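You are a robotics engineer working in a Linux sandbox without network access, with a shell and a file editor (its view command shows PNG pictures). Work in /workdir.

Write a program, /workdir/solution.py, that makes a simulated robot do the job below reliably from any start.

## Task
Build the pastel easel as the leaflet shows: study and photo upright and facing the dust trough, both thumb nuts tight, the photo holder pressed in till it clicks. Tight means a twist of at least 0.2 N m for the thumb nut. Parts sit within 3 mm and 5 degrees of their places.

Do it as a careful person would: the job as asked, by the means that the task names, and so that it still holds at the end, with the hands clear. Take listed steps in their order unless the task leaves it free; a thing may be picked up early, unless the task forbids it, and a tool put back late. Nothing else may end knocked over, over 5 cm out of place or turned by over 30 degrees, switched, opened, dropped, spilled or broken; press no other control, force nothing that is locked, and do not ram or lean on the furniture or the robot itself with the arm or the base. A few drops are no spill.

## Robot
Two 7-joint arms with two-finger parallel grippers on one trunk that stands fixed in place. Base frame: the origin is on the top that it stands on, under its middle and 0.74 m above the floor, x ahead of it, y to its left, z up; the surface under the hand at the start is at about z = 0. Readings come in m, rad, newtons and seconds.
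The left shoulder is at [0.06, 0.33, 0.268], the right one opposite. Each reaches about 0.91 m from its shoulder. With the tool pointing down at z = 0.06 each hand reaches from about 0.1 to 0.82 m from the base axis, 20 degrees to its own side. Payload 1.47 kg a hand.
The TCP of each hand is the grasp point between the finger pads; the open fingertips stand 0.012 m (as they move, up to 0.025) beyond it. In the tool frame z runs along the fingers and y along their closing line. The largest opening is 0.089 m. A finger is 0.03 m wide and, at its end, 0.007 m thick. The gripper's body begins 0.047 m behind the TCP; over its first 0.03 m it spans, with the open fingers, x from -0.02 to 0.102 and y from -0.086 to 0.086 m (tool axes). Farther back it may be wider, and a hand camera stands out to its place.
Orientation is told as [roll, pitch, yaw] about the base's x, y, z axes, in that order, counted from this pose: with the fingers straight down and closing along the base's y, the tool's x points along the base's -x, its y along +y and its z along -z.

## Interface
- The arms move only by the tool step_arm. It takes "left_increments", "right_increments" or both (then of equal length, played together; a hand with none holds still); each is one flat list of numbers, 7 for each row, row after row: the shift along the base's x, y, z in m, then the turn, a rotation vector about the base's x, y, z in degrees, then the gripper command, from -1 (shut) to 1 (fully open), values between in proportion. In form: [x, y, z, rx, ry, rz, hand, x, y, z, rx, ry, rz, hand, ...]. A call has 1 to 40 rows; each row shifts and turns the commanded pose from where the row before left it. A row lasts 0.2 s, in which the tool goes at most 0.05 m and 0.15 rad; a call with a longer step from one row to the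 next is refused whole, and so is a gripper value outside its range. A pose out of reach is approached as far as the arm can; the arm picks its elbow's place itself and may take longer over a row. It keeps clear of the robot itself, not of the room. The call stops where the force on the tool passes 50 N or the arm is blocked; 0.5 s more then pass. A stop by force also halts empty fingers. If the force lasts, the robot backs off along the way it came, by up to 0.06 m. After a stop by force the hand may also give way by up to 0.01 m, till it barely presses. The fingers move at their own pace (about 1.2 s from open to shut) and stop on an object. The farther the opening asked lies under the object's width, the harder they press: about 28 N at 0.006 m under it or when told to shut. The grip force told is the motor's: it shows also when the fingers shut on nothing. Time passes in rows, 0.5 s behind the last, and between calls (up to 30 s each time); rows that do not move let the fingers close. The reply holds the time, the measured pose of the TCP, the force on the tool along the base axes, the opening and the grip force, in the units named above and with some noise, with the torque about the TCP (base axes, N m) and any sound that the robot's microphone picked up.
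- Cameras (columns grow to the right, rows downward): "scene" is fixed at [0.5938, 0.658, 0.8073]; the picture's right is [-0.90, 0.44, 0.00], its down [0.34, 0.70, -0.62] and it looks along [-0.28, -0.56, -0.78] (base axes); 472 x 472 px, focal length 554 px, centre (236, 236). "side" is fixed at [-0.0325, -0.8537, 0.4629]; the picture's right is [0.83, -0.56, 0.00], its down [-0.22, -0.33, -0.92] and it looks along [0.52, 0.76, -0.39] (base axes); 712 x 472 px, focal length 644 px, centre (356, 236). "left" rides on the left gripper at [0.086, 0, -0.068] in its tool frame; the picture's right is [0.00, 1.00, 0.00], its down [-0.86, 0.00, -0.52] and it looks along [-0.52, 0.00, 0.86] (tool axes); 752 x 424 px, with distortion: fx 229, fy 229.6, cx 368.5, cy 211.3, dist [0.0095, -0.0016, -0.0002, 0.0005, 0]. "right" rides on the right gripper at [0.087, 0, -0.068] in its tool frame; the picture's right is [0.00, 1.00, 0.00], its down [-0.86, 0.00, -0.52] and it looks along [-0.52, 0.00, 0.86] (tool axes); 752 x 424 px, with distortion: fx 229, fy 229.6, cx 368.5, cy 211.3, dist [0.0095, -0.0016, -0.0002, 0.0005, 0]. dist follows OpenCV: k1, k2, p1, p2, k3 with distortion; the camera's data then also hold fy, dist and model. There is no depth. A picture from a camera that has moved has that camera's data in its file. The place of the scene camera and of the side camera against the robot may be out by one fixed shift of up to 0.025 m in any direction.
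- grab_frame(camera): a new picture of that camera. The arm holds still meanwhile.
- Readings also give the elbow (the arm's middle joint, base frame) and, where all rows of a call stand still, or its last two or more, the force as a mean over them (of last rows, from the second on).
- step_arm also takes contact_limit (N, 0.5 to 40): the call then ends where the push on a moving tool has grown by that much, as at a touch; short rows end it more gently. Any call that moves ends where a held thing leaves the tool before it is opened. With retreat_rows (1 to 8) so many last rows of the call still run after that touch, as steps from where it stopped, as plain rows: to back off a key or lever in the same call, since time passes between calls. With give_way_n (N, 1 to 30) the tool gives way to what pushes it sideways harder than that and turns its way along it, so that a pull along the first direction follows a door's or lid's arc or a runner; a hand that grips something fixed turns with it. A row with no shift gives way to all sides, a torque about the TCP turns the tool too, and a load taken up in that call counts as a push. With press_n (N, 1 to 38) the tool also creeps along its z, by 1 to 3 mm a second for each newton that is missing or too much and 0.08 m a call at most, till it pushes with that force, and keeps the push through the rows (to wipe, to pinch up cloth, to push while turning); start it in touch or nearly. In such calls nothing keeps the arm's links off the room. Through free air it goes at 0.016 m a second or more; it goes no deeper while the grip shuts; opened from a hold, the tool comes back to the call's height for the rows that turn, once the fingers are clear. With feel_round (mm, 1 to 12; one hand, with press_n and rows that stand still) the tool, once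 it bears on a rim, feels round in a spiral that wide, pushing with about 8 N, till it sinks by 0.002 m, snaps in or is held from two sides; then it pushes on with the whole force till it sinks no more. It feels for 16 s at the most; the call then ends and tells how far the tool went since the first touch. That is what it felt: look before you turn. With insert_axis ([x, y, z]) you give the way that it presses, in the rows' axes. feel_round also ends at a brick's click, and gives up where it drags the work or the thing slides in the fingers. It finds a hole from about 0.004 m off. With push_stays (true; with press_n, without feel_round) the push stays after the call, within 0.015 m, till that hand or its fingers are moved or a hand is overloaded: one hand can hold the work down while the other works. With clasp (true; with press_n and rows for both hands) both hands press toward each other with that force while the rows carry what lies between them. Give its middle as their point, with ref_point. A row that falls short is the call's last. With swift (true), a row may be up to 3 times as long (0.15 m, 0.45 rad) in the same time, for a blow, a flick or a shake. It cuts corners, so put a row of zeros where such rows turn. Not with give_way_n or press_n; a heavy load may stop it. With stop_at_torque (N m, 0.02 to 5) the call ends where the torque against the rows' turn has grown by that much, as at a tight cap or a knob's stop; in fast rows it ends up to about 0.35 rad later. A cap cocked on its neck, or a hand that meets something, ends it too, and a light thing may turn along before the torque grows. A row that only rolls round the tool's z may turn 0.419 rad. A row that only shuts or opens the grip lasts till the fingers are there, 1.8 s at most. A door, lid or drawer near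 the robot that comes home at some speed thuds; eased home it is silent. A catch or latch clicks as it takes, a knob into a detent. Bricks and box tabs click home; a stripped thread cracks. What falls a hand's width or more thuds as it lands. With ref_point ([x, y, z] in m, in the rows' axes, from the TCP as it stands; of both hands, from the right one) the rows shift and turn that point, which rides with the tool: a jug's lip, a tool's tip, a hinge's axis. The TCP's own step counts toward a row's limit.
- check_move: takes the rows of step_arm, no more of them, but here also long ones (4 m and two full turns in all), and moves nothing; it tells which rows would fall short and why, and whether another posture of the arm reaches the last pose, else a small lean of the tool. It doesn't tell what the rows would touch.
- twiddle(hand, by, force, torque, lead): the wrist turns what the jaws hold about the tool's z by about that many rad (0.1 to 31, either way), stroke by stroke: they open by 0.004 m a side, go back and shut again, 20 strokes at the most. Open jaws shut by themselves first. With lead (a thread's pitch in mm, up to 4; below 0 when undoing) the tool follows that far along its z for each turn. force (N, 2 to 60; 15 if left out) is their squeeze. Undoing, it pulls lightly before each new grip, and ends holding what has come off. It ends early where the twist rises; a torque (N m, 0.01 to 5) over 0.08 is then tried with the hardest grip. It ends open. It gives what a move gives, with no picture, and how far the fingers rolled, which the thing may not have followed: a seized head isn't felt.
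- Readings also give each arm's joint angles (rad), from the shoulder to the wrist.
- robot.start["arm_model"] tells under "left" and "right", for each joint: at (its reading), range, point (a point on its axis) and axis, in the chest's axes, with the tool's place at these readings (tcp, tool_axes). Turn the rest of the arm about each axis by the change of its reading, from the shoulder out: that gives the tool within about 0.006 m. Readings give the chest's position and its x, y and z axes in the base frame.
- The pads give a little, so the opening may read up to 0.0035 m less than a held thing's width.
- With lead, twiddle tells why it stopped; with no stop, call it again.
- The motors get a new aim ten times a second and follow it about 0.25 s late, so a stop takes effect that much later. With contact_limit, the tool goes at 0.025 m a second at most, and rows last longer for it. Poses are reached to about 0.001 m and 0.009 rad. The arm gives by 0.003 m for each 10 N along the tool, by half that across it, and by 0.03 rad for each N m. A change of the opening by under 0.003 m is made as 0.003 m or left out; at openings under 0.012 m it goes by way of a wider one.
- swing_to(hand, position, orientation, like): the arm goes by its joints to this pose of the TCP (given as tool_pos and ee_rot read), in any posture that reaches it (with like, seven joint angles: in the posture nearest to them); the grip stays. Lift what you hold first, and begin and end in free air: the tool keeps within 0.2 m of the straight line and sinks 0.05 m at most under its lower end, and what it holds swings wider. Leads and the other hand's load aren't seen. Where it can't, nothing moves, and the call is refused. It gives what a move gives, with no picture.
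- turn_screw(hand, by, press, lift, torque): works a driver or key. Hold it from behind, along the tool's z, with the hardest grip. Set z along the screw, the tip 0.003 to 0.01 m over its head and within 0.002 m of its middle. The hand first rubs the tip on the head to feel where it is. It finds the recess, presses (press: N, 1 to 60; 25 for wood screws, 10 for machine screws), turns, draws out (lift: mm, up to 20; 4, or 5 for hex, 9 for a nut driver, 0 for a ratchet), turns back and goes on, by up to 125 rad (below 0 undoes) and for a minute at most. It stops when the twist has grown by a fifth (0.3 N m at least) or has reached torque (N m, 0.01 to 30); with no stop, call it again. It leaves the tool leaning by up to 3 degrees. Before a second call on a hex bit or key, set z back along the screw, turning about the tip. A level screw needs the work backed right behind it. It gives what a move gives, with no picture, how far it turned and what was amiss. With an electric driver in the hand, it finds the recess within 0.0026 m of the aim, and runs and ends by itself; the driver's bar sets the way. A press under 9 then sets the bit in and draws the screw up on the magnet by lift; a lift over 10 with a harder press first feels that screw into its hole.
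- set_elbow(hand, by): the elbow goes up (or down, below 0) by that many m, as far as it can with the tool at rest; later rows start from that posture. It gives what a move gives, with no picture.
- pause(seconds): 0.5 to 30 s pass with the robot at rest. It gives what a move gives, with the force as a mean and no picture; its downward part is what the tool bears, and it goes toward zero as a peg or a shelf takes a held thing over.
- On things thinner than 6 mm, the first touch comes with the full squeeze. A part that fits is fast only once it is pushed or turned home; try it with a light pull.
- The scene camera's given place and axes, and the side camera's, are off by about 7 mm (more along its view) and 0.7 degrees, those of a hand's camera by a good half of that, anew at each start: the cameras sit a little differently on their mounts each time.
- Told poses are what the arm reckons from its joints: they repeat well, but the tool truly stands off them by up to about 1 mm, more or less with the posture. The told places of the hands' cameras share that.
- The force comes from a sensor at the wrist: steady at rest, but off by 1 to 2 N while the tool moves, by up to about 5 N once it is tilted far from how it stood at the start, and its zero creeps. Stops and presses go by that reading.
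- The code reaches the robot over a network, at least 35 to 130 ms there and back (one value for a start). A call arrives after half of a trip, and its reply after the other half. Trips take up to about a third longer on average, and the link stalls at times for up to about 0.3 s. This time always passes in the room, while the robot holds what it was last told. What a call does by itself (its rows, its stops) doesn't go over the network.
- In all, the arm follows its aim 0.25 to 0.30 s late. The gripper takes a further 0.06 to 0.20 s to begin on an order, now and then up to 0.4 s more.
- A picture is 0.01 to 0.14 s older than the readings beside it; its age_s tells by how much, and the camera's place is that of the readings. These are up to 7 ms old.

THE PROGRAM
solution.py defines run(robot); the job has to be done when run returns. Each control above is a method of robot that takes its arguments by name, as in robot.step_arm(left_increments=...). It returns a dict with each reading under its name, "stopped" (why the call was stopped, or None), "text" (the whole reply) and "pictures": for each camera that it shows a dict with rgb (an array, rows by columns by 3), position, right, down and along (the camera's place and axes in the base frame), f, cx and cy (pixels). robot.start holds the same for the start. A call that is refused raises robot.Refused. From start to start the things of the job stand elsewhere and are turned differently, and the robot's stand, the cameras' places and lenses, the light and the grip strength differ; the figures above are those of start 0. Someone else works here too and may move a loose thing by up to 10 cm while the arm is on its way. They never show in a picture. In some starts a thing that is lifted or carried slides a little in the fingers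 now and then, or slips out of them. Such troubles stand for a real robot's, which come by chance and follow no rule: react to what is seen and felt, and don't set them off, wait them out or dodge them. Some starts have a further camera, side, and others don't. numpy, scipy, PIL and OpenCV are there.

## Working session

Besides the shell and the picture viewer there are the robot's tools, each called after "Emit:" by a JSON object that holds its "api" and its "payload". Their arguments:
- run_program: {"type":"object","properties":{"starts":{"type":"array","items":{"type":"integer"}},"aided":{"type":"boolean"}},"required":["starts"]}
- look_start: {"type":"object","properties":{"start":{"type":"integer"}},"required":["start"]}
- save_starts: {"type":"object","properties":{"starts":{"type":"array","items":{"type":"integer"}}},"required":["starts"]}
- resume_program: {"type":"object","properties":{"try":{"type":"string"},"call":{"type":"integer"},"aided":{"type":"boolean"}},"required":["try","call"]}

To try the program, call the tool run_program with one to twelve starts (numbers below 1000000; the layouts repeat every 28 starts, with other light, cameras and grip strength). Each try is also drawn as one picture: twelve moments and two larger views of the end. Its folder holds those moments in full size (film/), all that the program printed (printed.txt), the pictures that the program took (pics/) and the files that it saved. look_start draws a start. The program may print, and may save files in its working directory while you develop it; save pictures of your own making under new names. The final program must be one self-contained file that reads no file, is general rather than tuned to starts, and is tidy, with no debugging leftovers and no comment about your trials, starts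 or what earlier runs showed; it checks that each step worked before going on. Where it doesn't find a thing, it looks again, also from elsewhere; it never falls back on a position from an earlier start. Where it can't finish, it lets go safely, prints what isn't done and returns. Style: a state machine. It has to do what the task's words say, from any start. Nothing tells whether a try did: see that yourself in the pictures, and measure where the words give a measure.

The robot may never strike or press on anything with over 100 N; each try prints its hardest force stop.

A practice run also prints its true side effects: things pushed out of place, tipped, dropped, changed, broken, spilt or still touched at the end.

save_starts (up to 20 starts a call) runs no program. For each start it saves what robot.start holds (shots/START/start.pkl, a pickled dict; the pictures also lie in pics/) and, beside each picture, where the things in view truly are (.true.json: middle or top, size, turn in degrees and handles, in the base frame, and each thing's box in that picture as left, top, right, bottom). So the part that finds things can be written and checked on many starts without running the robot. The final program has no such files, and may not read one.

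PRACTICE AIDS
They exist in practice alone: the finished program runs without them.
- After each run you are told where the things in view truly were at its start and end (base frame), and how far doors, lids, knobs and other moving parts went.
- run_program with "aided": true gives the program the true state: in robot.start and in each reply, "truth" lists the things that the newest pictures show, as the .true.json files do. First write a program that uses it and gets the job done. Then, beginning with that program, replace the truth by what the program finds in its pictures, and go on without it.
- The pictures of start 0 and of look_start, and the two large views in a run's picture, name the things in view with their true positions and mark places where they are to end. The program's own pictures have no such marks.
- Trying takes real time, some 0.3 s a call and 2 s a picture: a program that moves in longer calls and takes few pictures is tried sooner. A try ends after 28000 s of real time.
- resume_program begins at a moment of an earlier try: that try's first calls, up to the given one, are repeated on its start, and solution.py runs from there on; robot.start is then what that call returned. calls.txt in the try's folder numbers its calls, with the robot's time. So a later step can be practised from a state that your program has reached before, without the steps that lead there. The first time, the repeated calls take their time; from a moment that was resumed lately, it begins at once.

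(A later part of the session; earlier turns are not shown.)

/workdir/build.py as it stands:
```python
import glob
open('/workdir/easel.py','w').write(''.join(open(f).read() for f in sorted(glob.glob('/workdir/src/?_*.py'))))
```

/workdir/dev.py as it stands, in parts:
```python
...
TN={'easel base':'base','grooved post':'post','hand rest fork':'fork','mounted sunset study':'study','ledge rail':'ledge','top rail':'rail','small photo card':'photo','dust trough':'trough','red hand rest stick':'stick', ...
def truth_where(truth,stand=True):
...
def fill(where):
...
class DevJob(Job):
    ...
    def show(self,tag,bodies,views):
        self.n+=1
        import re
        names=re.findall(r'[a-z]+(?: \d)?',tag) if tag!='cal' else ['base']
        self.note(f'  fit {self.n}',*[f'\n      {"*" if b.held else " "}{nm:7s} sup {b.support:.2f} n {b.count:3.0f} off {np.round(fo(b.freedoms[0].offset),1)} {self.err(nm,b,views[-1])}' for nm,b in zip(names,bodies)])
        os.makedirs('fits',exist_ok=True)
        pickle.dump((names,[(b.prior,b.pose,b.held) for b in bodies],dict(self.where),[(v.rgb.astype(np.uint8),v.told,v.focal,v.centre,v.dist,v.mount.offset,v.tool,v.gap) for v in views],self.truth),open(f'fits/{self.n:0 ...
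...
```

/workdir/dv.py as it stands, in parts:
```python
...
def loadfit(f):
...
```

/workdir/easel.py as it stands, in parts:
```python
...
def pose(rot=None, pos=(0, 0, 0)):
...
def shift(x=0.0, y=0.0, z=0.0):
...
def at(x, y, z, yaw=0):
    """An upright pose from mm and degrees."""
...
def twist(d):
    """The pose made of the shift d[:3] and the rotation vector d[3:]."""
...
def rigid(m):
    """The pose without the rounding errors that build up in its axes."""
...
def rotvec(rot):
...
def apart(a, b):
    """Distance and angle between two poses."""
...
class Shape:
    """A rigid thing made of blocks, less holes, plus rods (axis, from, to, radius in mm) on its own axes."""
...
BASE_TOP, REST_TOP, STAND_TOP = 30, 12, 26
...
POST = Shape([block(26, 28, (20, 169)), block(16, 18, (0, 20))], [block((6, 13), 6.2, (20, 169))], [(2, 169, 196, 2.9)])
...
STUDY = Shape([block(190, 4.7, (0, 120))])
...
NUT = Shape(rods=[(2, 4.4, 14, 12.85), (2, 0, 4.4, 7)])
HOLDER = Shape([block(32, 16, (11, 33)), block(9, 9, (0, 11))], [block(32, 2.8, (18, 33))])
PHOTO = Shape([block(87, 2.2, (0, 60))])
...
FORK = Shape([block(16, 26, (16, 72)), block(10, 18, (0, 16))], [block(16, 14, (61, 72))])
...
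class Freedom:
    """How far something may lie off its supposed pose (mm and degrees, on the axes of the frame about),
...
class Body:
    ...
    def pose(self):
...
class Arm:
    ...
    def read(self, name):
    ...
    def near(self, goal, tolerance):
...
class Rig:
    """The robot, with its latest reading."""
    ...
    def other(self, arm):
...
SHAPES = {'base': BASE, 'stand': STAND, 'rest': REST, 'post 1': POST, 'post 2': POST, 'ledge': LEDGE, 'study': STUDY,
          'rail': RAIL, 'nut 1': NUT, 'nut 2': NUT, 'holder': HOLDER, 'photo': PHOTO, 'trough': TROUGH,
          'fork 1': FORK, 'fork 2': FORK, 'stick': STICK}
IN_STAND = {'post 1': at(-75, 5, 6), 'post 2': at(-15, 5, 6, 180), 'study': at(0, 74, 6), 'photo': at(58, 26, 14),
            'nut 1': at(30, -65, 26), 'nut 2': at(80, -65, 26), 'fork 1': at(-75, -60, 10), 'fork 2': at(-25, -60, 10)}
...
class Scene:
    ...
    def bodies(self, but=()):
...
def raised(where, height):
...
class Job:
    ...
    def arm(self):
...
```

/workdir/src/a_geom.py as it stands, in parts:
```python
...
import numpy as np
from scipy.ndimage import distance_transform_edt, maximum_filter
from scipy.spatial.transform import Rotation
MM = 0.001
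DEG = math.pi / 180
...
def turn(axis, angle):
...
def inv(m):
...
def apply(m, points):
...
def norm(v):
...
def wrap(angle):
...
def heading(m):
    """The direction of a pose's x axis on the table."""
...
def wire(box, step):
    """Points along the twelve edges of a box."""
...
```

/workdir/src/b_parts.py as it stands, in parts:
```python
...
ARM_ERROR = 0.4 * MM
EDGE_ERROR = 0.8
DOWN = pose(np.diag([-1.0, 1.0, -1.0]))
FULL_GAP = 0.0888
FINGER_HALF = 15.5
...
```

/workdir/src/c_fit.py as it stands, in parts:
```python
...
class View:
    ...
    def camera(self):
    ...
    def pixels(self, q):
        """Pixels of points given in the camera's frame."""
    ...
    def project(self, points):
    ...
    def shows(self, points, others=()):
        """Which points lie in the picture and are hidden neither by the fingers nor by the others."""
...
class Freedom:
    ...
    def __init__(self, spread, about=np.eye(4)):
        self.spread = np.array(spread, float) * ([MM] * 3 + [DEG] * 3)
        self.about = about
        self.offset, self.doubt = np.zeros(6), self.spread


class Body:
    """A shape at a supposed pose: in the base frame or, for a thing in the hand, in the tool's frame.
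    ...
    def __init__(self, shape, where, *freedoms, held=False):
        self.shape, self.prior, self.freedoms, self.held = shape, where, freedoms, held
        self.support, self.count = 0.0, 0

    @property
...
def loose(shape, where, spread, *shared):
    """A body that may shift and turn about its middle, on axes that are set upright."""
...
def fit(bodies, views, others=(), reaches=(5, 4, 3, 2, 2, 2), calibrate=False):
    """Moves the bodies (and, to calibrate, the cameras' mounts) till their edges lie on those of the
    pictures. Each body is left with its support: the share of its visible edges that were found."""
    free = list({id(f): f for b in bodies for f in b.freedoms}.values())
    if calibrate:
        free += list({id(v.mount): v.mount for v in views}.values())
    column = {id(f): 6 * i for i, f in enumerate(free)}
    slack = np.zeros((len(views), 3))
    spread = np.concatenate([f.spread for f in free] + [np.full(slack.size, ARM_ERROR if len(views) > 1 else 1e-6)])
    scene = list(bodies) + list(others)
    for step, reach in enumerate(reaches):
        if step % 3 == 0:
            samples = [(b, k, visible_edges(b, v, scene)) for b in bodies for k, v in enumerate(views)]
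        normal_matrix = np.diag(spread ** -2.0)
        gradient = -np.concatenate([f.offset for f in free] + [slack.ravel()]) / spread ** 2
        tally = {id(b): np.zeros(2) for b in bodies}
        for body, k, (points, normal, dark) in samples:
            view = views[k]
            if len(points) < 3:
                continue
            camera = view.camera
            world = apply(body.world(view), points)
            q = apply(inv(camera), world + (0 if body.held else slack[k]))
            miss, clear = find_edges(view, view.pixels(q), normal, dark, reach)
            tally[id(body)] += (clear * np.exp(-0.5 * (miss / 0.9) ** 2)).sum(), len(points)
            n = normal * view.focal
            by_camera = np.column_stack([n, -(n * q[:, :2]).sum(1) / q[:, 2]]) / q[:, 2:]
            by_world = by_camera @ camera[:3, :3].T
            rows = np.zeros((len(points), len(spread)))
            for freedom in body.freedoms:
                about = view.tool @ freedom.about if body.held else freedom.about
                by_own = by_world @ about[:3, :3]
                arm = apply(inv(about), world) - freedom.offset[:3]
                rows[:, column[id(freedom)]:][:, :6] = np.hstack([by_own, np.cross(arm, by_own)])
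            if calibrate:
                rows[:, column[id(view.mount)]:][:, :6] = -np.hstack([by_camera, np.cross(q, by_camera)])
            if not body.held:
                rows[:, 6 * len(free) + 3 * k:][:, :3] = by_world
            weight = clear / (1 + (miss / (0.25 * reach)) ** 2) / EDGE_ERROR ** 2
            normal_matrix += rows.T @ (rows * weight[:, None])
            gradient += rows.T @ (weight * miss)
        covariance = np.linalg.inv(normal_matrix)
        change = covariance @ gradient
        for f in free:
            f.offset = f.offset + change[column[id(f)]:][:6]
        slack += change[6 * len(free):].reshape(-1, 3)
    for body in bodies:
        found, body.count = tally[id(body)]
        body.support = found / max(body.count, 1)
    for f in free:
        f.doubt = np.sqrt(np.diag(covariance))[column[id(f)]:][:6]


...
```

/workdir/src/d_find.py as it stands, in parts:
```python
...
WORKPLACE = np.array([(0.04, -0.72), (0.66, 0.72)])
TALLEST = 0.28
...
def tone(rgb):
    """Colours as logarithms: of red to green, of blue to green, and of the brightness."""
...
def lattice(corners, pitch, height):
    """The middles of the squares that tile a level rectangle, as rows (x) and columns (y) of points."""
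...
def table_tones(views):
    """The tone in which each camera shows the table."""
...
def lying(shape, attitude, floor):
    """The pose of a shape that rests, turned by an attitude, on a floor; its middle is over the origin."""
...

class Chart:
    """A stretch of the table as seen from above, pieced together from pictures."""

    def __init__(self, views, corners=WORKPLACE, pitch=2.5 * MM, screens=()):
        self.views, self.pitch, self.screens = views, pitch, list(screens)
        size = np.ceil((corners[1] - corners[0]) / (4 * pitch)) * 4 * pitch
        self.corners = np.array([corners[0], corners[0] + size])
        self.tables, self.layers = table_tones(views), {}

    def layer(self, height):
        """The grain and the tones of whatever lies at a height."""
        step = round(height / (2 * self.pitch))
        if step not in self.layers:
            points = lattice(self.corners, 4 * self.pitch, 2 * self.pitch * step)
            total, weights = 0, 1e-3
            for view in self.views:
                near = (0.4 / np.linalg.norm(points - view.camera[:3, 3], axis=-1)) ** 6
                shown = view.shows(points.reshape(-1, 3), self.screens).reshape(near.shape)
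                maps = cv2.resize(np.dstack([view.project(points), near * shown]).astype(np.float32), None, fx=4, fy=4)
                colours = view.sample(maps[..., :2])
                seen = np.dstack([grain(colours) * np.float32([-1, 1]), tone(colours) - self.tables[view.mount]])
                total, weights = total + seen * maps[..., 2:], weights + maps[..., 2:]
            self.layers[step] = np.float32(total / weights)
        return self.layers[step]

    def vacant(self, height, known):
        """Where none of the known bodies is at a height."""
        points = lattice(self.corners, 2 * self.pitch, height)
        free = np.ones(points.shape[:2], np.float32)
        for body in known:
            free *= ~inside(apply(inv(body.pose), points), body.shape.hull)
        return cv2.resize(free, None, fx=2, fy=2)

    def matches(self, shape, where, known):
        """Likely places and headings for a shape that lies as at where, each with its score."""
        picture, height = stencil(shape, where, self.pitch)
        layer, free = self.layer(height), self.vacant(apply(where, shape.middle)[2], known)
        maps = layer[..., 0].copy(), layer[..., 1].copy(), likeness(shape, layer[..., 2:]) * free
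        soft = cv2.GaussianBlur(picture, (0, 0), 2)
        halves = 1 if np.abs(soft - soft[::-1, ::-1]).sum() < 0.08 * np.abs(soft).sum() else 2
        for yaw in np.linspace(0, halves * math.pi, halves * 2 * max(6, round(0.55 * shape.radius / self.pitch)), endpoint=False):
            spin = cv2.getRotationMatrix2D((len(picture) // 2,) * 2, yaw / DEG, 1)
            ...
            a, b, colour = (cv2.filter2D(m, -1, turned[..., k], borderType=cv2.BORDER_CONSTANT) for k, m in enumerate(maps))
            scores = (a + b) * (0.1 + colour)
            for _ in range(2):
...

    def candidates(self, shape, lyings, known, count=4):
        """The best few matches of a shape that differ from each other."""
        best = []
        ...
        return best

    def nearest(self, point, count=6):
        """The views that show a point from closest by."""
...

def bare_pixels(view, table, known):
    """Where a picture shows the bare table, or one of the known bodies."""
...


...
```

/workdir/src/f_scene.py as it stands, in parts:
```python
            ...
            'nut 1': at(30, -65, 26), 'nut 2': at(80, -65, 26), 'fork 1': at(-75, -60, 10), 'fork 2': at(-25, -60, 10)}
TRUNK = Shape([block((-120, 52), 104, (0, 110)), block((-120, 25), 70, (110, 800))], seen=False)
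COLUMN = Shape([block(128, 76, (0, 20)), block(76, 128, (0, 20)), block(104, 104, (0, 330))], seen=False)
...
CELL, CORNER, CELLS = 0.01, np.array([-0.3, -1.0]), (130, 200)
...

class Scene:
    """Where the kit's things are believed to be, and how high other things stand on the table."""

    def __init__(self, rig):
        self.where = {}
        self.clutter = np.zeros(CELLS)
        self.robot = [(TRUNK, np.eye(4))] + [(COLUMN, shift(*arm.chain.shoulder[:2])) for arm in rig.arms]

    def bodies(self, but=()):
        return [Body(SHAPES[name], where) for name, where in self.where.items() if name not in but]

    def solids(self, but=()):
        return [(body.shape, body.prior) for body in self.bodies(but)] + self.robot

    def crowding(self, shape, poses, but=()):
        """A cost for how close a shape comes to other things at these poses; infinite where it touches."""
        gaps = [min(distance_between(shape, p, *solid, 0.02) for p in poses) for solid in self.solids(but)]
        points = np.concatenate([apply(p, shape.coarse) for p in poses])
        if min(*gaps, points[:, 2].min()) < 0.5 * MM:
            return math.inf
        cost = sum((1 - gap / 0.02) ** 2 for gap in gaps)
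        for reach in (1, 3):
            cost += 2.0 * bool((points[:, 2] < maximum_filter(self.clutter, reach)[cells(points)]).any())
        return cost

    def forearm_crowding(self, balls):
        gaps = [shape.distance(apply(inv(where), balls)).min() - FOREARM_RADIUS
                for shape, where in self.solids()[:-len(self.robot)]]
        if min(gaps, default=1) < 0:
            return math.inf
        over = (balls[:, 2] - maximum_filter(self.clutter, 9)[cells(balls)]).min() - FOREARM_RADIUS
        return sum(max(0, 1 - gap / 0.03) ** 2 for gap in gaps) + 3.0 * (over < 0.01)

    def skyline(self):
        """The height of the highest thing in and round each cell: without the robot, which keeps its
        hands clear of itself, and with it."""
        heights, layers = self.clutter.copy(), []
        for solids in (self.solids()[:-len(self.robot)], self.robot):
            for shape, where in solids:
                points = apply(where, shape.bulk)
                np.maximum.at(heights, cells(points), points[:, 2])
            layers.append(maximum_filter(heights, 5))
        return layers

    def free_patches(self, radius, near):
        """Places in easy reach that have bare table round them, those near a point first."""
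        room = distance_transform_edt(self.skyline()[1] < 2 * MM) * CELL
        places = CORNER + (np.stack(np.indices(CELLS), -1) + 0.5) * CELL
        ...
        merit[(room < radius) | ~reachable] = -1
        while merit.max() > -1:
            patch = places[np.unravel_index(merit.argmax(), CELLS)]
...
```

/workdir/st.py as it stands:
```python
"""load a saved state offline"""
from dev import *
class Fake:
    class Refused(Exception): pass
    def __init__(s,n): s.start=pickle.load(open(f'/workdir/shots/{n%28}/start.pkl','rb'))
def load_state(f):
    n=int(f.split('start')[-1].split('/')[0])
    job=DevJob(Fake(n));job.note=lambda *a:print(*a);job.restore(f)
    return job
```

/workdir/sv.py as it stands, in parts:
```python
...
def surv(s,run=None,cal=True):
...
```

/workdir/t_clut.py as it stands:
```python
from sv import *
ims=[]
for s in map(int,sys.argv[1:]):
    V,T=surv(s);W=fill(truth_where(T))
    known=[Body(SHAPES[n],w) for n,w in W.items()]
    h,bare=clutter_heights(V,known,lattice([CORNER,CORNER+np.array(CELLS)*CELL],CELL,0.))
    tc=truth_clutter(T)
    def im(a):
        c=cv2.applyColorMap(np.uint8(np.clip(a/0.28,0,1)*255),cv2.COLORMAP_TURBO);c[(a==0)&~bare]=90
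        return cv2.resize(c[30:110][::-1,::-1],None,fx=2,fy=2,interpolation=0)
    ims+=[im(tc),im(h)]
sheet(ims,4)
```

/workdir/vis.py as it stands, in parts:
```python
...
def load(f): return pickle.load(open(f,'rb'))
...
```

View /workdir/tmp/a.png

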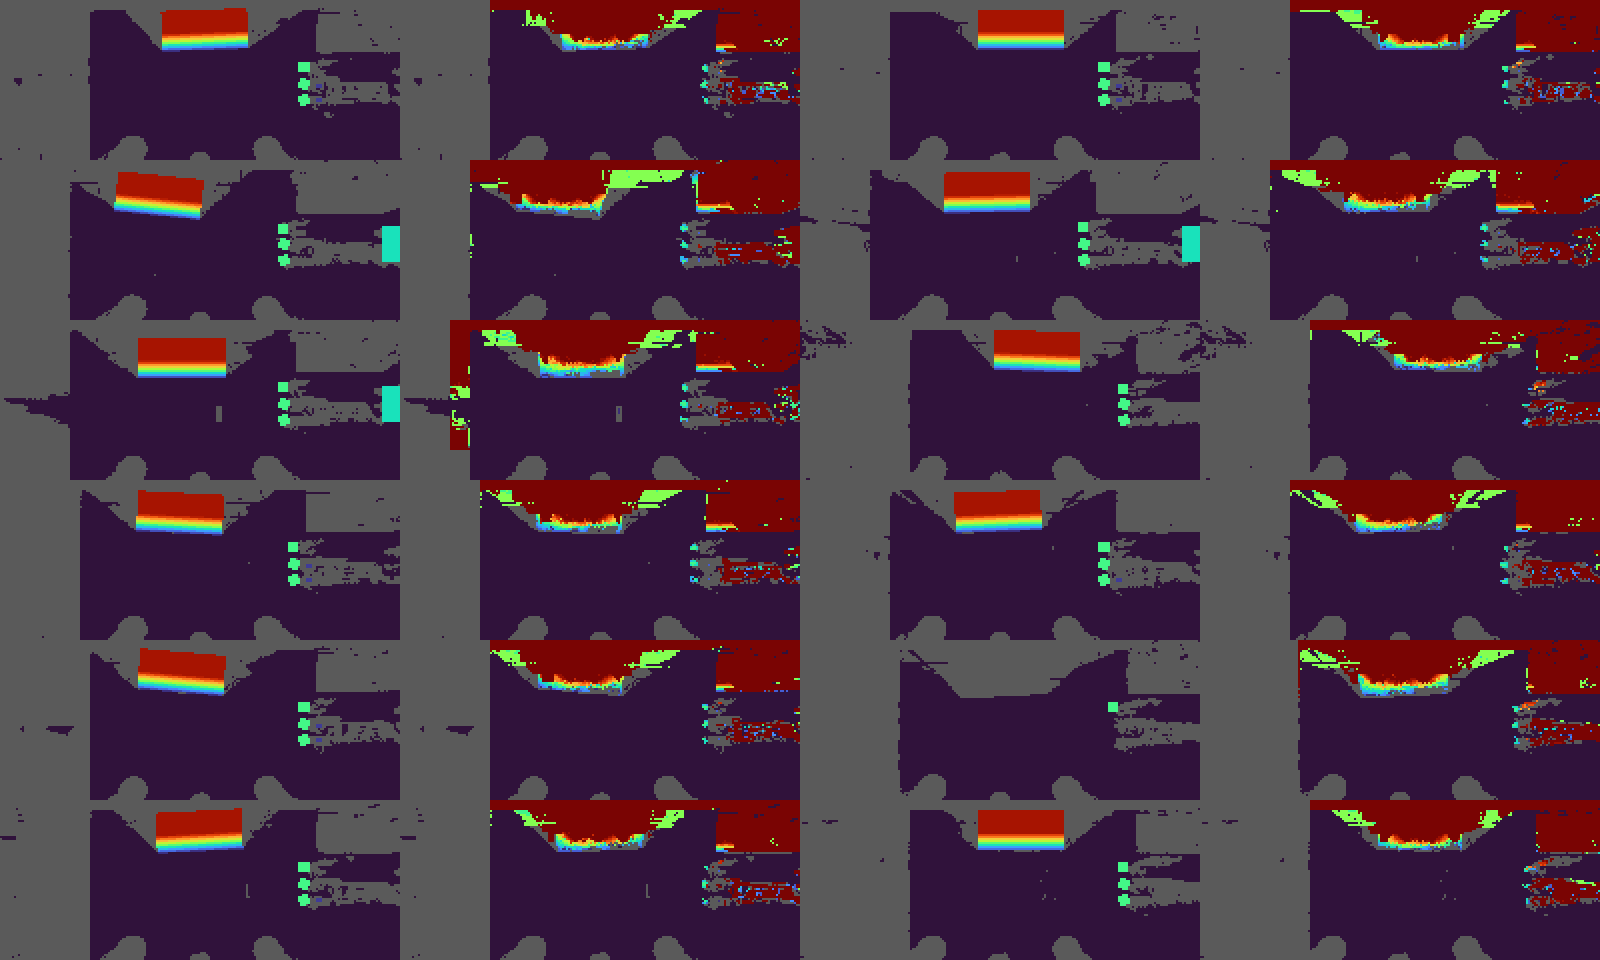

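```bash
cd /workdir
cat > ed.py <<'E'
def sub(f,a,b):
    f='/workdir/'+f;s=open(f).read(); assert s.count(a)==1,(f,a,s.count(a)); open(f,'w').write(s.replace(a,b))
def between(f,a,b,new):
    """replace from marker a up to (not including) marker b (None = end)"""
    f='/workdir/'+f;s=open(f).read(); assert s.count(a)==1,(f,a,s.count(a))
    i=s.index(a);j=len(s) if b is None else s.index(b,i+1)
    open(f,'w').write(s[:i]+new+s[j:])
E
python - <<'E'
from ed import *
between('src/d_find.py','def bare_pixels',None,'''def see_through(view, table, known):
    """For each pixel: whether it shows the bare table, and whether one of the known bodies."""
    off = tone(cv2.GaussianBlur(view.rgb, (0, 0), 1.5)) - table
    bare = np.uint8((np.hypot(off[..., 0], off[..., 1]) < 0.15) & (np.abs(off[..., 2] + 0.2) < 0.9))
    screened = np.zeros_like(bare)
    for body in known:
        for box in body.shape.hull:
            corners = apply(inv(view.camera) @ body.pose, wire(box + [[-5 * MM], [5 * MM]], 1.0))
            if corners[:, 2].min() > 0.05:
                cv2.fillConvexPoly(screened, cv2.convexHull(view.pixels(corners).round().astype(np.int32)), 1)
    _, labels, stats, _ = cv2.connectedComponentsWithStats(cv2.morphologyEx(bare | screened, cv2.MORPH_OPEN, np.ones((5, 5))))
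    return np.dstack([bare * (1 - screened) * (stats[labels, cv2.CC_STAT_AREA] > 4000), screened])


def clutter_heights(views, known, ground):
    """For points on the table's plane: how high unknown things may stand there, and whether the table is bare.
    Space that the table or a known body is seen through is free, and so is the space high over bare table."""
    tables, heights = table_tones(views), np.arange(0, TALLEST, 0.02)[:, None, None]
    points = ground + heights[..., None] * Z
    through, looks = np.zeros(points.shape[:-1] + (2,)), np.zeros(ground.shape[:-1])
    for view in views:
        uv = np.float32(view.project(points)).reshape(-1, ground.shape[1], 2)
        seen = cv2.remap(see_through(view, tables[view.mount], known), uv, None, cv2.INTER_NEAREST).reshape(through.shape)
        through += seen * ((points - view.camera[:3, 3]) @ view.camera[:3, 2:3] > 0.02)
        looks += view.shows(ground.reshape(-1, 3)).reshape(looks.shape)
    bare = (through[0, ..., 0] + 0.5) / (np.maximum(looks - through[0, ..., 1], 0) + 0.5)
    solid = ~through.any(-1) & np.where(heights < TALLEST / 2, minimum_filter(bare, 5) < 0.8, bare < 0.6)
    before_robot = ground[:, 0, 0] > 0.19
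    on_table = np.percentile(bare[before_robot & (ground[:, 0, 0] < 0.5)], 75, axis=0) > 0.8
    solid &= before_robot[:, None] & minimum_filter(on_table, 7)
    return maximum_filter((solid * (heights + 0.01)).max(0), 3), (bare > 0.8) & on_table
''')
sub('src/a_geom.py','distance_transform_edt, maximum_filter','distance_transform_edt, maximum_filter, minimum_filter')
sub('src/c_fit.py','''        tally = {id(b): np.zeros(2) for b in bodies}
''','''        for body in bodies:
            body.tally = np.zeros((len(views), 2))
''')
sub('src/c_fit.py','''            tally[id(body)] += (clear''','''            body.tally[k] = (clear''')
sub('src/c_fit.py','''    for body in bodies:
        found, body.count = tally[id(body)]
        body.support = found / max(body.count, 1)
    for f in free:
        f.doubt = np.sqrt(np.diag(covariance))[column[id(f)]:][:6]
''','')
sub('src/c_fit.py','''        covariance = np.linalg.inv(normal_matrix)
        change = covariance @ gradient
''','''        change = np.linalg.solve(normal_matrix, gradient)
''')
sub('src/c_fit.py','''        self.offset, self.doubt = np.zeros(6), self.spread''','''        self.offset = np.zeros(6)''')
sub('src/c_fit.py','''        self.support, self.count = 0.0, 0
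''','''        self.tally = np.zeros((1, 2))

    @property
    def support(self):
        """The share of its visible edges that the last fit found."""
        return self.tally[:, 0].sum() / max(self.tally[:, 1].sum(), 1)

    @property
    def evidence(self):
        """For each view of the last fit: how much speaks for the body or, below zero, against it."""
        return self.tally[:, 0] - LEAST_SUPPORT * self.tally[:, 1]
''')
sub('src/c_fit.py','''pictures. Each body is left with its support: the share of its visible edges that were found."""''','''pictures. Each body is left with a tally, view by view, of its edges that were found and that were visible."""''')
sub('src/b_parts.py','EDGE_ERROR = 0.8\n','EDGE_ERROR = 0.8\nLEAST_SUPPORT = 0.38\n')
sub('dev.py','n {b.count:3.0f}','n {b.tally[:,1].sum():3.0f} {np.round(b.tally[:,0]/np.maximum(b.tally[:,1],1),2) if 1<len(views)<4 else ""}')
E
python build.py; python t_clut.py 0 4 5 9 11 2; cat > t_find.py <<'E'
from sv import *
def e(w,W,n):
    m=apply(w,SHAPES[n].middle)-apply(W[n],SHAPES[n].middle)
    return f"({norm(m[:2])/MM:.0f},{m[2]/MM:.0f}mm {wrap(heading(w)-heading(W[n]))/DEG:.0f}° t{math.acos(min(1,w[2,2]))/DEG:.0f})"
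for s in map(int,sys.argv[1:]):
    V,T=surv(s);W=fill(truth_where(T));c=Chart(V)
    known=[Body(SHAPES[n],W[n]) for n in ('base','stand',*IN_STAND)];c.screens=list(known)
    print(s)
    for n in('stick','trough','rail','ledge','rest','holder'):
        t=time.time();sh=SHAPES[n]
        w=lying(sh,turn(X,90*DEG) if n=='holder' else np.eye(4),0 if n in('stand','rest','holder') else 0.008)
        o=[];bs=[]
        for sc,p in c.candidates(sh,[w],known,3):
            b=loose(sh,p,(3,3,0.5,0.5,0.5,4) if n in('rest','holder') else (3,3,6,4,4,3));fit([b],c.nearest(apply(p,sh.middle)),known,(4,4,3,3,2,2))
            o.append(f'{sc:.2f}/{b.support:.2f}/{b.evidence.sum():.0f}'+(e(b.pose,W,n) if n in W else ''));bs.append(b)
        known.append(max(bs,key=lambda b:b.evidence.sum()))
        print('  ',n,*o,f'{time.time()-t:.1f}s')
E
python t_find.py 0 4 7 10
```

```text
0
   stick 0.44/0.83/252(0,-1mm -0° t0) 0.38/0.67/161(23,-1mm -0° t0) 0.27/0.39/5(30,-6mm -4° t1) 1.7s
   trough 0.62/0.83/282(1,-1mm -0° t1) 0.33/0.55/97(26,-0mm -0° t0) 0.32/0.58/133(25,0mm -0° t1) 1.0s
   rail 0.34/0.84/423(0,-0mm -0° t0) 0.23/0.44/51(23,-2mm 0° t1) 0.14/0.30/-75(14,-5mm 8° t0) 1.4s
   ledge 0.53/0.82/313(0,-1mm -0° t1) 0.35/0.52/102(24,-1mm -0° t0) 0.26/0.38/2(24,-2mm -2° t1) 1.2s
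   rest 0.10/0.36/-10(32,0mm 89° t1) 0.09/0.27/-58(33,1mm 95° t1) 0.08/0.25/-114(42,-0mm 89° t0) 1.4s
   holder 0.30/0.82/214(1,-0mm 0° t90) 0.25/0.69/160(10,-0mm 180° t90) 0.15/0.44/15(726,0mm 120° t90) 0.5s
4
   stick 0.34/0.75/189(1,-1mm -0° t0) 0.28/0.60/115(26,0mm -0° t0) 0.19/0.34/-22(19,-4mm 4° t3) 1.6s
   trough 0.47/0.62/119(4,-2mm -0° t12) 0.25/0.42/25(20,3mm -0° t6) 0.23/0.28/-49(465,-1mm 80° t2) 1.0s
   rail 0.34/0.76/284(0,-0mm -0° t0) 0.21/0.42/27(24,-0mm -0° t2) 0.19/0.35/-27(1,-1mm 173° t1) 1.4s
   ledge 0.46/0.68/208(2,-1mm -180° t2) 0.43/0.51/101(4,-1mm 2° t7) 0.40/0.42/33(322,6mm 94° t4) 1.1s
   rest 0.18/0.79/319(1,0mm 180° t0) 0.16/0.57/132(28,-0mm 180° t1) 0.13/0.62/150(14,0mm 180° t0) 1.4s
   holder 0.34/0.78/211(1,-0mm 0° t90) 0.21/0.61/128(11,-0mm 180° t90) 0.17/0.56/89(2,-0mm 88° t90) 0.5s
7
   stick 0.42/0.80/213(1,-1mm 180° t1) 0.35/0.65/147(24,0mm 180° t0) 0.15/0.39/5(29,-4mm 173° t0) 1.6s
   trough 0.59/0.79/260(1,0mm 180° t1) 0.30/0.58/123(26,2mm 180° t1) 0.23/0.33/-25(26,-3mm 174° t4) 0.9s
   rail 0.36/0.84/386(1,0mm 180° t0) 0.23/0.47/75(24,0mm 180° t1) 0.14/0.34/-40(25,-4mm 176° t3) 1.3s
   ledge 0.46/0.83/317(1,-1mm 180° t7) 0.34/0.54/116(25,-3mm 180° t6) 0.31/0.49/76(24,-1mm 178° t2) 1.1s
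   rest 0.12/0.32/-48(29,0mm -76° t0) 0.11/0.31/-56(32,0mm -82° t1) 0.09/0.37/-4(50,1mm -90° t1) 1.4s
   holder 0.32/0.82/226(1,0mm -0° t90) 0.22/0.61/124(13,0mm 177° t90) 0.21/0.59/116(2,-0mm 83° t90) 0.5s
10
   stick 0.49/0.71/186(1,-1mm -0° t0) 0.40/0.61/128(26,1mm -0° t0) 0.13/0.27/-60(41,-4mm 7° t0) 1.6s
   trough 0.59/0.65/157(0,0mm -0° t2) 0.32/0.49/68(23,2mm -1° t1) 0.22/0.32/-40(7,-3mm 166° t1) 0.9s
   rail 0.36/0.75/359(0,-0mm -0° t0) 0.23/0.43/48(24,0mm -0° t1) 0.13/0.25/-130(10,-3mm 168° t2) 1.4s
   ledge 0.47/0.67/220(1,-2mm -180° t7) 0.43/0.65/207(1,-1mm 1° t7) 0.33/0.42/30(21,-3mm 1° t6) 1.1s
   rest 0.09/0.22/-108(42,-0mm 82° t0) 0.08/0.22/-130(25,-0mm -107° t0) 0.08/0.20/-115(40,-0mm 95° t0) 1.4s
   holder 0.36/0.86/293(1,0mm 0° t90) 0.24/0.65/164(11,-0mm -180° t90) 0.20/0.62/144(0,-0mm 88° t90) 0.5s
```

View /workdir/tmp/a.png

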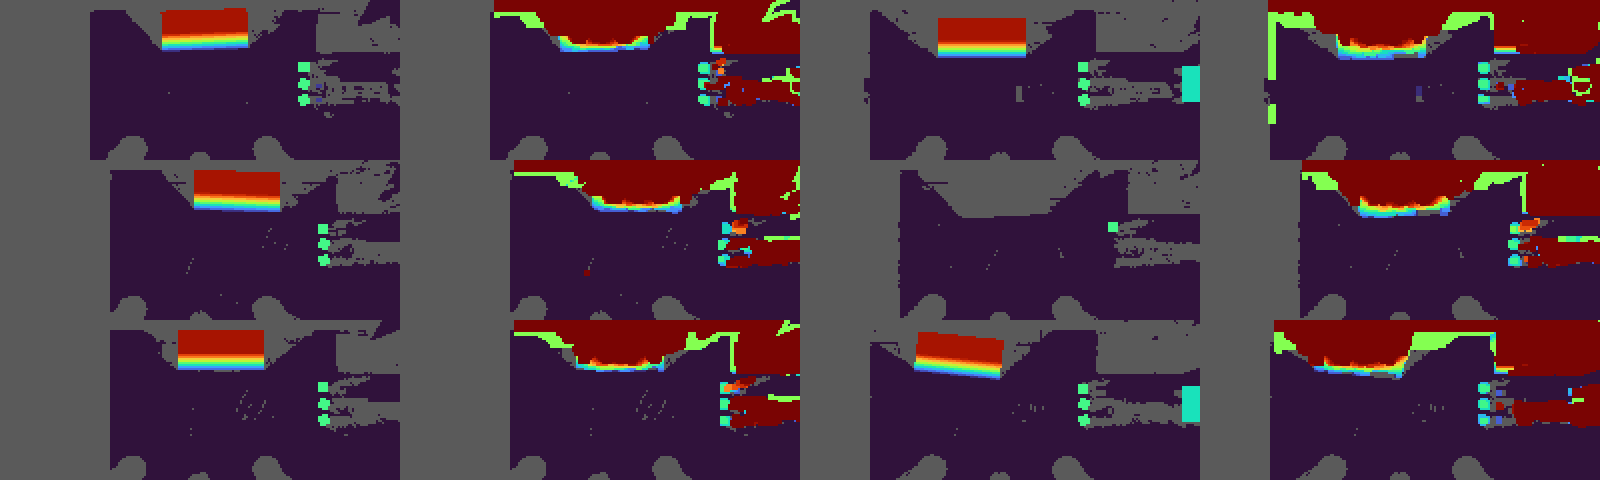

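```bash
cd /workdir && python - <<'E'
from ed import *
f='src/d_find.py'
between(f,'class Chart:','    def layer(','''class Chart:
    """A stretch of the table as seen from above, pieced together from pictures, without what known bodies hide."""

    def __init__(self, views, known, corners=WORKPLACE, pitch=2.5 * MM):
        self.views, self.known, self.pitch = views, known, pitch
        size = np.ceil((corners[1] - corners[0]) / (4 * pitch)) * 4 * pitch
        self.corners = np.array([corners[0], corners[0] + size])
        self.tables, self.layers = table_tones(views), {}

''')
sub(f,'view.shows(points.reshape(-1, 3), self.screens)','view.shows(points.reshape(-1, 3), self.known)')
sub(f,'def vacant(self, height, known):','def vacant(self, height):')
sub(f,'''        for body in known:
            free *=''','''        for body in self.known:
            free *=''')
sub(f,'def matches(self, shape, where, known):','def matches(self, shape, where):')
sub(f,'self.vacant(apply(where, shape.middle)[2], known)','self.vacant(apply(where, shape.middle)[2])')
between(f,'    def candidates(','def see_through','''    def candidates(self, shape, lyings, count=3):
        """The best few places for a shape that differ from each other."""
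        matches = sorted((match for where in lyings for match in self.matches(shape, where)), key=lambda match: -match[0])
        best = []
        for score, place in matches:
            distinct = all(apart(place, other)[0] > 0.012 or apart(place, other)[1] > 25 * DEG for other in best)
            if distinct and len(best) < count and score >= 0.5 * matches[0][0]:
                best.append(place)
        return best or [matches[0][1]]


def nearest_views(views, point, count=6):
    """The views that show a point from closest by."""
    return sorted(views, key=lambda view: norm(view.camera[:3, 3] - point) + 1 - view.shows(point[None])[0])[:count]


def best_fit(groups, views, known, reaches=(4, 4, 3, 3, 2, 2)):
    """Fits each of some rival groups of named bodies to the views, and returns the one that most speaks for."""
    for group in groups:
        first = next(iter(group.values()))
        fit(list(group.values()), nearest_views(views, apply(first.prior, first.shape.middle)), known, reaches)
    return max(groups, key=lambda group: sum(body.evidence.sum() for body in group.values()))


''')
sub(f,"(through[0, ..., 0] + 0.5) / (np.maximum(looks - through[0, ..., 1], 0) + 0.5)","(through[0, ..., 0] + 1.5) / (np.maximum(looks - through[0, ..., 1], 0) + 1.5)")
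sub(f,"minimum_filter(on_table, 7)","minimum_filter(on_table, 11)")
sub(f,"(bare > 0.8) & on_table","(bare > 0.8) & (looks > 2) & on_table")

f='src/f_scene.py'
sub(f,'''TRUNK = Shape(''','''BATTENS = ('stick', 'trough', 'rail', 'ledge')
UPRIGHT, ON_SIDE, ON_END, UPSIDE_DOWN = np.eye(4), turn(X, 90 * DEG), turn(Y, 90 * DEG), turn(X, 180 * DEG)
ATTITUDES = {POST: [ON_SIDE @ at(0, 0, 0, yaw) for yaw in (0, 90, 180, 270)], FORK: [ON_SIDE, ON_END, UPRIGHT],
             HOLDER: [ON_SIDE, ON_END, UPRIGHT, UPSIDE_DOWN], NUT: [UPRIGHT, UPSIDE_DOWN], STUDY: [], PHOTO: []}
TRUNK = Shape(''')
between(f,'    def __init__(self, rig):','    def solids(','''    def __init__(self, rig):
        self.where = {}
        self.riders = {'base': [], 'stand': list(IN_STAND)}
        self.clutter, self.bare = np.zeros(CELLS), np.zeros(CELLS, bool)
        self.robot = [(TRUNK, np.eye(4))] + [(COLUMN, shift(*arm.chain.shoulder[:2])) for arm in rig.arms]

    def bodies(self, but=()):
        return [Body(SHAPES[name], where) for name, where in self.where.items() if name not in but]

    def take(self, name):
        """Takes a part out of the scene, and returns where it was."""
        for riders in self.riders.values():
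            if name in riders:
                riders.remove(name)
        return self.where.pop(name, None)

    def assembly(self, name, place, spread, play):
        """The base or the stand at a place with the parts on it, as bodies that move as one,
        each with so much of its play."""
        whole = Freedom(spread, place)
        bodies = {name: Body(SHAPES[name], place, whole)}
        for rider in self.riders[name]:
            where = place @ (IN_STAND[rider] if name == 'stand' else inv(self.where[name]) @ self.where[rider])
            own = (0.4, 0.4, 0.2, 0.6, 0.6, 2) if SHAPES[rider] is POST else (1, 1, 0.5, 0.5, 0.5, 0.7)
            bodies[rider] = Body(SHAPES[rider], where, Freedom(np.array(own) * play, where), whole)
        return bodies

    def find(self, name, views, guesses=(), **window):
        """Looks for a thing in pictures, and returns it as fitted bodies by name: the base and the stand with
        their parts. A part that has been handled may lie on any side, and on the table, the stand or the base."""
        shape, known = SHAPES[name], self.bodies([name, *self.riders.get(name, ())])
        attitudes = ATTITUDES.get(shape, [UPRIGHT])
        floors = [0.7 * REST_TOP] if name in BATTENS else [0]
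        floors += [STAND_TOP + 2] * bool(guesses and name not in self.riders)
        lyings = [lying(shape, attitude, floor * MM) for attitude in attitudes for floor in floors]
        places = Chart(views, known, **window).candidates(shape, lyings, 2 + len(lyings) // 2) if lyings else []
        if name in self.riders:
            groups = [self.assembly(name, place @ at(0, 0, 0, yaw), (4, 4, 0.5, 0.1, 0.1, 2), 0.1)
                      for place in places for yaw in (0, 180)]
        else:
            pitches, spread = ((0, -5, 5), (3, 3, 5, 3, 3, 3)) if shape.radius > 0.04 else ((0,), (3, 3, 2, 2, 2, 4))
            groups = [{name: loose(shape, tipped(shape, place, pitch * DEG), spread)} for place in places for pitch in pitches]
            groups += [{name: loose(shape, place, spread)} for place in guesses]
        return best_fit(groups, views, known)

    def map_clutter(self, views):
        ground = lattice([CORNER, CORNER + CELL * np.array(CELLS)], CELL, 0.0)
        self.clutter, self.bare = clutter_heights(views, self.bodies(), ground)

''')
sub(f,'''class Scene:''','''def tipped(shape, where, angle):
    """A lying shape's pose with one end raised."""
    middle = shift(*apply(where, shape.middle))
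    length = where[:3, np.argmax(shape.hi - shape.lo)]
    return middle @ turn(np.cross(Z, length), angle) @ inv(middle) @ where


class Scene:''')
between(f,"        room = distance_transform_edt(","        while merit.max()",'''        room = distance_transform_edt((self.skyline()[1] < 2 * MM) & cv2.medianBlur(np.uint8(self.bare), 5).astype(bool)) * CELL
        places = CORNER + (np.stack(np.indices(CELLS), -1) + 0.5) * CELL
        merit = np.minimum(room - radius, 0.05) - 0.06 * np.linalg.norm(places - near[:2], axis=-1)
        reachable = ((places > (0.22, -0.55)) & (places < (0.5, 0.55))).all(-1)
        merit[(room < radius) | ~reachable] = -1
''')
E
python build.py; cat > t_find.py <<'E'
from sv import *
from st import Fake
def e(w,W,n):
    if n not in W: return '?'
    m=apply(w,SHAPES[n].middle)-apply(W[n],SHAPES[n].middle);a=wrap(heading(w)-heading(W[n]))
    if n not in('base','stand','holder'): a=wrap(2*a)/2
    return f"{norm(m[:2])/MM:.0f},{m[2]/MM:.0f},{a/DEG:.0f}°t{math.acos(min(1,w[2,2]))/DEG:.0f}"
for s in map(int,sys.argv[1:]):
    V,T=surv(s);W=fill(truth_where(T));t=time.time()
    sc=Scene(Rig(Fake(s)));o=[]
    for n in('base','stand',*BATTENS,'rest','holder'):
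        g=sc.find(n,V);sc.where.update({k:b.pose for k,b in g.items()})
        o.append(f'{n} {g[n].support:.2f} {e(g[n].pose,W,n)}')
    print(s,' | '.join(o),f'{time.time()-t:.0f}s')
E
(python t_find.py 0 1 2 3 4 5 > tmp/o1 & python t_find.py 6 7 8 9 10 11 > tmp/o2; wait); cat tmp/o1 tmp/o2
```

```text
0 base 0.82 1,-0,-0°t0 | stand 0.81 1,0,-0°t0 | stick 0.84 0,-1,-0°t0 | trough 0.83 1,-1,-0°t1 | rail 0.84 0,-1,-0°t0 | ledge 0.82 0,-1,-0°t1 | rest 0.32 64,1,89°t2 | holder 0.82 1,-0,0°t90 15s
1 base 0.78 1,-0,0°t0 | stand 0.79 1,0,-0°t0 | stick 0.76 1,-1,0°t0 | trough 0.70 0,0,0°t1 | rail 0.77 1,-0,0°t1 | ledge 0.74 2,-1,0°t1 | rest 0.72 1,-0,0°t0 | holder 0.78 0,1,-1°t91 15s
2 base 0.84 0,-0,-1°t0 | stand 0.81 0,1,-0°t0 | stick 0.76 1,-1,-1°t0 | trough 0.74 1,1,-1°t0 | rail 0.82 1,-0,-1°t0 | ledge 0.86 0,-1,-1°t0 | rest 0.37 474,-2,-6°t4 | holder 0.84 1,-0,-1°t92 15s
3 base 0.74 1,-0,-1°t0 | stand 0.73 1,0,0°t0 | stick 0.81 1,-1,-0°t0 | trough 0.69 3,-1,-0°t8 | rail 0.84 1,-0,-0°t0 | ledge 0.80 1,-1,0°t1 | rest 0.81 1,-1,-0°t1 | holder 0.72 1,-1,0°t93 15s
4 base 0.80 0,-0,-0°t0 | stand 0.82 0,-0,-0°t0 | stick 0.75 1,-1,-0°t0 | trough 0.61 3,-1,-0°t7 | rail 0.75 0,-0,-0°t1 | ledge 0.68 2,-1,0°t2 | rest 0.80 1,0,-0°t0 | holder 0.78 1,-1,0°t92 15s
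5 base 0.86 1,-0,-1°t0 | stand 0.80 0,0,1°t0 | stick 0.72 2,-3,-1°t0 | trough 0.79 1,-0,-1°t2 | rail 0.88 0,0,-1°t0 | ledge 0.85 0,-0,-1°t1 | rest 0.36 39,-4,-86°t5 | holder 0.82 1,-0,0°t92 15s
6 base 0.81 0,-0,-0°t0 | stand 0.82 1,1,-0°t0 | stick 0.79 0,-1,0°t0 | trough 0.72 1,-1,-0°t3 | rail 0.81 1,-0,0°t2 | ledge 0.76 1,-1,0°t0 | rest 0.28 502,-0,-22°t0 | holder 0.84 1,-1,0°t91 15s
7 base 0.85 1,-0,-1°t0 | stand 0.84 1,0,-0°t0 | stick 0.80 1,-1,-0°t0 | trough 0.79 1,0,-0°t1 | rail 0.84 1,0,-0°t1 | ledge 0.83 1,-1,-0°t7 | rest 0.69 9,-0,-0°t0 | holder 0.83 1,0,0°t91 15s
8 base 0.81 1,-0,0°t0 | stand 0.88 0,0,0°t0 | stick 0.70 2,0,1°t0 | trough 0.65 1,-1,1°t1 | rail 0.80 1,-0,1°t0 | ledge 0.72 1,-1,1°t1 | rest 0.27 368,1,3°t4 | holder 0.80 1,0,0°t91 15s
9 base 0.82 1,0,-1°t0 | stand 0.73 2,1,-0°t0 | stick 0.77 1,-1,-0°t0 | trough 0.71 2,-1,-0°t1 | rail 0.78 1,-0,-1°t0 | ledge 0.75 1,-1,-1°t0 | rest 0.38 65,-2,89°t3 | holder 0.49 235,8,-131°t2 15s
10 base 0.79 0,-0,0°t0 | stand 0.84 1,0,0°t0 | stick 0.72 1,-0,-0°t0 | trough 0.65 0,0,-0°t1 | rail 0.75 0,-0,-0°t0 | ledge 0.71 0,-1,0°t8 | rest 0.71 15,-0,-1°t1 | holder 0.86 1,0,0°t91 14s
11 base 0.85 0,0,-0°t0 | stand 0.85 1,0,-1°t0 | stick 0.82 1,-0,-1°t0 | trough 0.84 1,-0,-1°t0 | rail 0.87 1,0,-1°t0 | ledge 0.84 1,-0,-1°t1 | rest 0.34 61,-4,90°t3 | holder 0.87 0,-0,-1°t92 15s
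```

```bash
cd /workdir && python - <<'E'
from ed import *
sub('src/d_find.py','scores = (a + b) * (0.1 + colour)','scores = (a + b) * (0.03 + colour)')
E
python build.py; (python t_find.py 0 2 5 6 > tmp/o1 & python t_find.py 8 9 10 11 > tmp/o2; wait); cat tmp/o1 tmp/o2 | cut -d'|' -f1,7,8
cat > t_appr.py <<'E'
from sv import *
import glob
rng=np.random.default_rng(0)
res={}
for f in sorted(glob.glob('runs/018_start*/fits/*.pkl')):
    d=load(f)
    if len(d[0])==1 and d[0][0] in BATTENS and len(d[3])==2:
        n=d[0][0];tag,bs,where,views=loadfit(f);sh=SHAPES[n]
        t=[t for t in d[4] if TN.get(t['name'])==n]
        if not t or abs(np.linalg.det(bs[0][1][:3,:3])-1)>1e-3: continue
        good=bs[0][1];known=[Body(SHAPES[k],rigid(w)) for k,w in where.items() if k!=n]
        for roll in (0,8):
            mid=shift(*sh.middle)
            p=good@mid@twist(np.r_[rng.normal(0,1.2*MM,3),roll*DEG,rng.normal(0,1*DEG),rng.normal(0,.5*DEG)])@inv(mid)
            for mode in ('one','multi'):
                G=[{n:loose(sh,p@mid@turn(X,r*DEG)@inv(mid),(3,3,1.5,2.5,2,3))} for r in ((0,) if mode=='one' else (0,-6,6))]
                b=best_fit(G,views,known,(7,5,4,3,2,2))[n]
                rel=inv(good@mid)@b.pose@mid
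                res.setdefault((n,roll,mode),[]).append(np.r_[rel[:3,3]/MM,rotvec(rel)/DEG,b.support,(apply(b.pose,sh.middle)-t[0]['centre'])[2]/MM,math.acos(min(1,b.pose[2,2]))/DEG-t[0]['tilt']])
np.set_printoptions(precision=1)
for k,v in res.items(): v=np.array(v);print(k,len(v),'max',np.abs(v[:,:6]).max(0),'sup %.2f'%v[:,6].min(),'dz',v[:,7].min().round(1),v[:,7].max().round(1),'tilt',np.abs(v[:,8]).max().round(1))
E
python t_appr.py
```

```text
0 base 0.82 1,-0,-0°t0 | rest 0.83 0,-1,-0°t0 | holder 0.82 1,-0,0°t90 18s
2 base 0.84 0,-0,-1°t0 | rest 0.37 474,-2,-6°t4 | holder 0.84 1,-0,-1°t92 18s
5 base 0.86 1,-0,-1°t0 | rest 0.36 39,-4,-86°t5 | holder 0.82 1,-0,0°t92 17s
6 base 0.81 0,-0,-0°t0 | rest 0.78 0,-0,0°t0 | holder 0.84 1,-1,0°t91 17s
8 base 0.81 1,-0,0°t0 | rest 0.27 368,1,3°t4 | holder 0.80 1,0,0°t91 18s
9 base 0.82 1,0,-1°t0 | rest 0.62 7,-1,-1°t0 | holder 0.49 235,8,-131°t2 18s
10 base 0.79 0,-0,0°t0 | rest 0.73 1,-1,-0°t0 | holder 0.86 1,0,0°t91 17s
11 base 0.85 0,0,-0°t0 | rest 0.33 248,1,28°t3 | holder 0.87 0,-0,-1°t92 17s
('ledge', 0, 'one') 12 max [0.1 0.5 0.4 2.  0.1 0. ] sup 0.78 dz -1.1 -0.2 tilt 1.9
('ledge', 0, 'multi') 12 max [0.1 0.5 0.4 2.  0.1 0. ] sup 0.78 dz -1.1 -0.2 tilt 1.9
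('ledge', 8, 'one') 12 max [0.2 0.6 0.5 2.3 0.2 0. ] sup 0.78 dz -1.1 -0.1 tilt 2.4
('ledge', 8, 'multi') 12 max [0.1 0.5 0.5 2.1 0.1 0. ] sup 0.78 dz -1.2 -0.1 tilt 2.0
('rail', 0, 'one') 12 max [0.  0.2 0.3 2.5 0.  0.1] sup 0.75 dz -0.0 0.5 tilt 1.9
('rail', 0, 'multi') 12 max [0.  0.2 0.3 1.6 0.1 0. ] sup 0.75 dz -0.0 0.5 tilt 2.1
('rail', 8, 'one') 12 max [0.1 0.2 0.4 5.1 0.1 0. ] sup 0.72 dz -0.1 0.5 tilt 5.9
('rail', 8, 'multi') 12 max [0.  0.4 0.4 3.4 0.1 0. ] sup 0.76 dz -0.1 0.6 tilt 3.0
('trough', 0, 'one') 9 max [2.1 0.6 1.4 2.6 1.4 0.4] sup 0.77 dz -2.2 -0.2 tilt 2.1
('trough', 0, 'multi') 9 max [2.1 0.4 1.4 1.2 1.4 0.4] sup 0.75 dz -2.2 -0.2 tilt 2.1
('trough', 8, 'one') 9 max [1.2 2.2 2.1 3.8 1.5 0.6] sup 0.72 dz -2.8 -0.3 tilt 2.6
('trough', 8, 'multi') 9 max [1.2 2.2 2.1 3.8 1.5 0.6] sup 0.72 dz -2.8 -0.3 tilt 2.5
('stick', 0, 'one') 7 max [2.4 0.8 1.  0.1 1.2 0.7] sup 0.59 dz -1.6 -0.2 tilt 12.9
('stick', 0, 'multi') 7 max [2.4 0.8 1.  6.1 1.1 0.7] sup 0.60 dz -1.6 -0.2 tilt 12.9
('stick', 8, 'one') 7 max [0.3 0.1 0.6 8.1 0.2 0.1] sup 0.77 dz -1.2 -0.2 tilt 5.1
('stick', 8, 'multi') 7 max [ 0.3  0.1  0.6 13.9  0.2  0. ] sup 0.78 dz -1.2 -0.2 tilt 11.0
```

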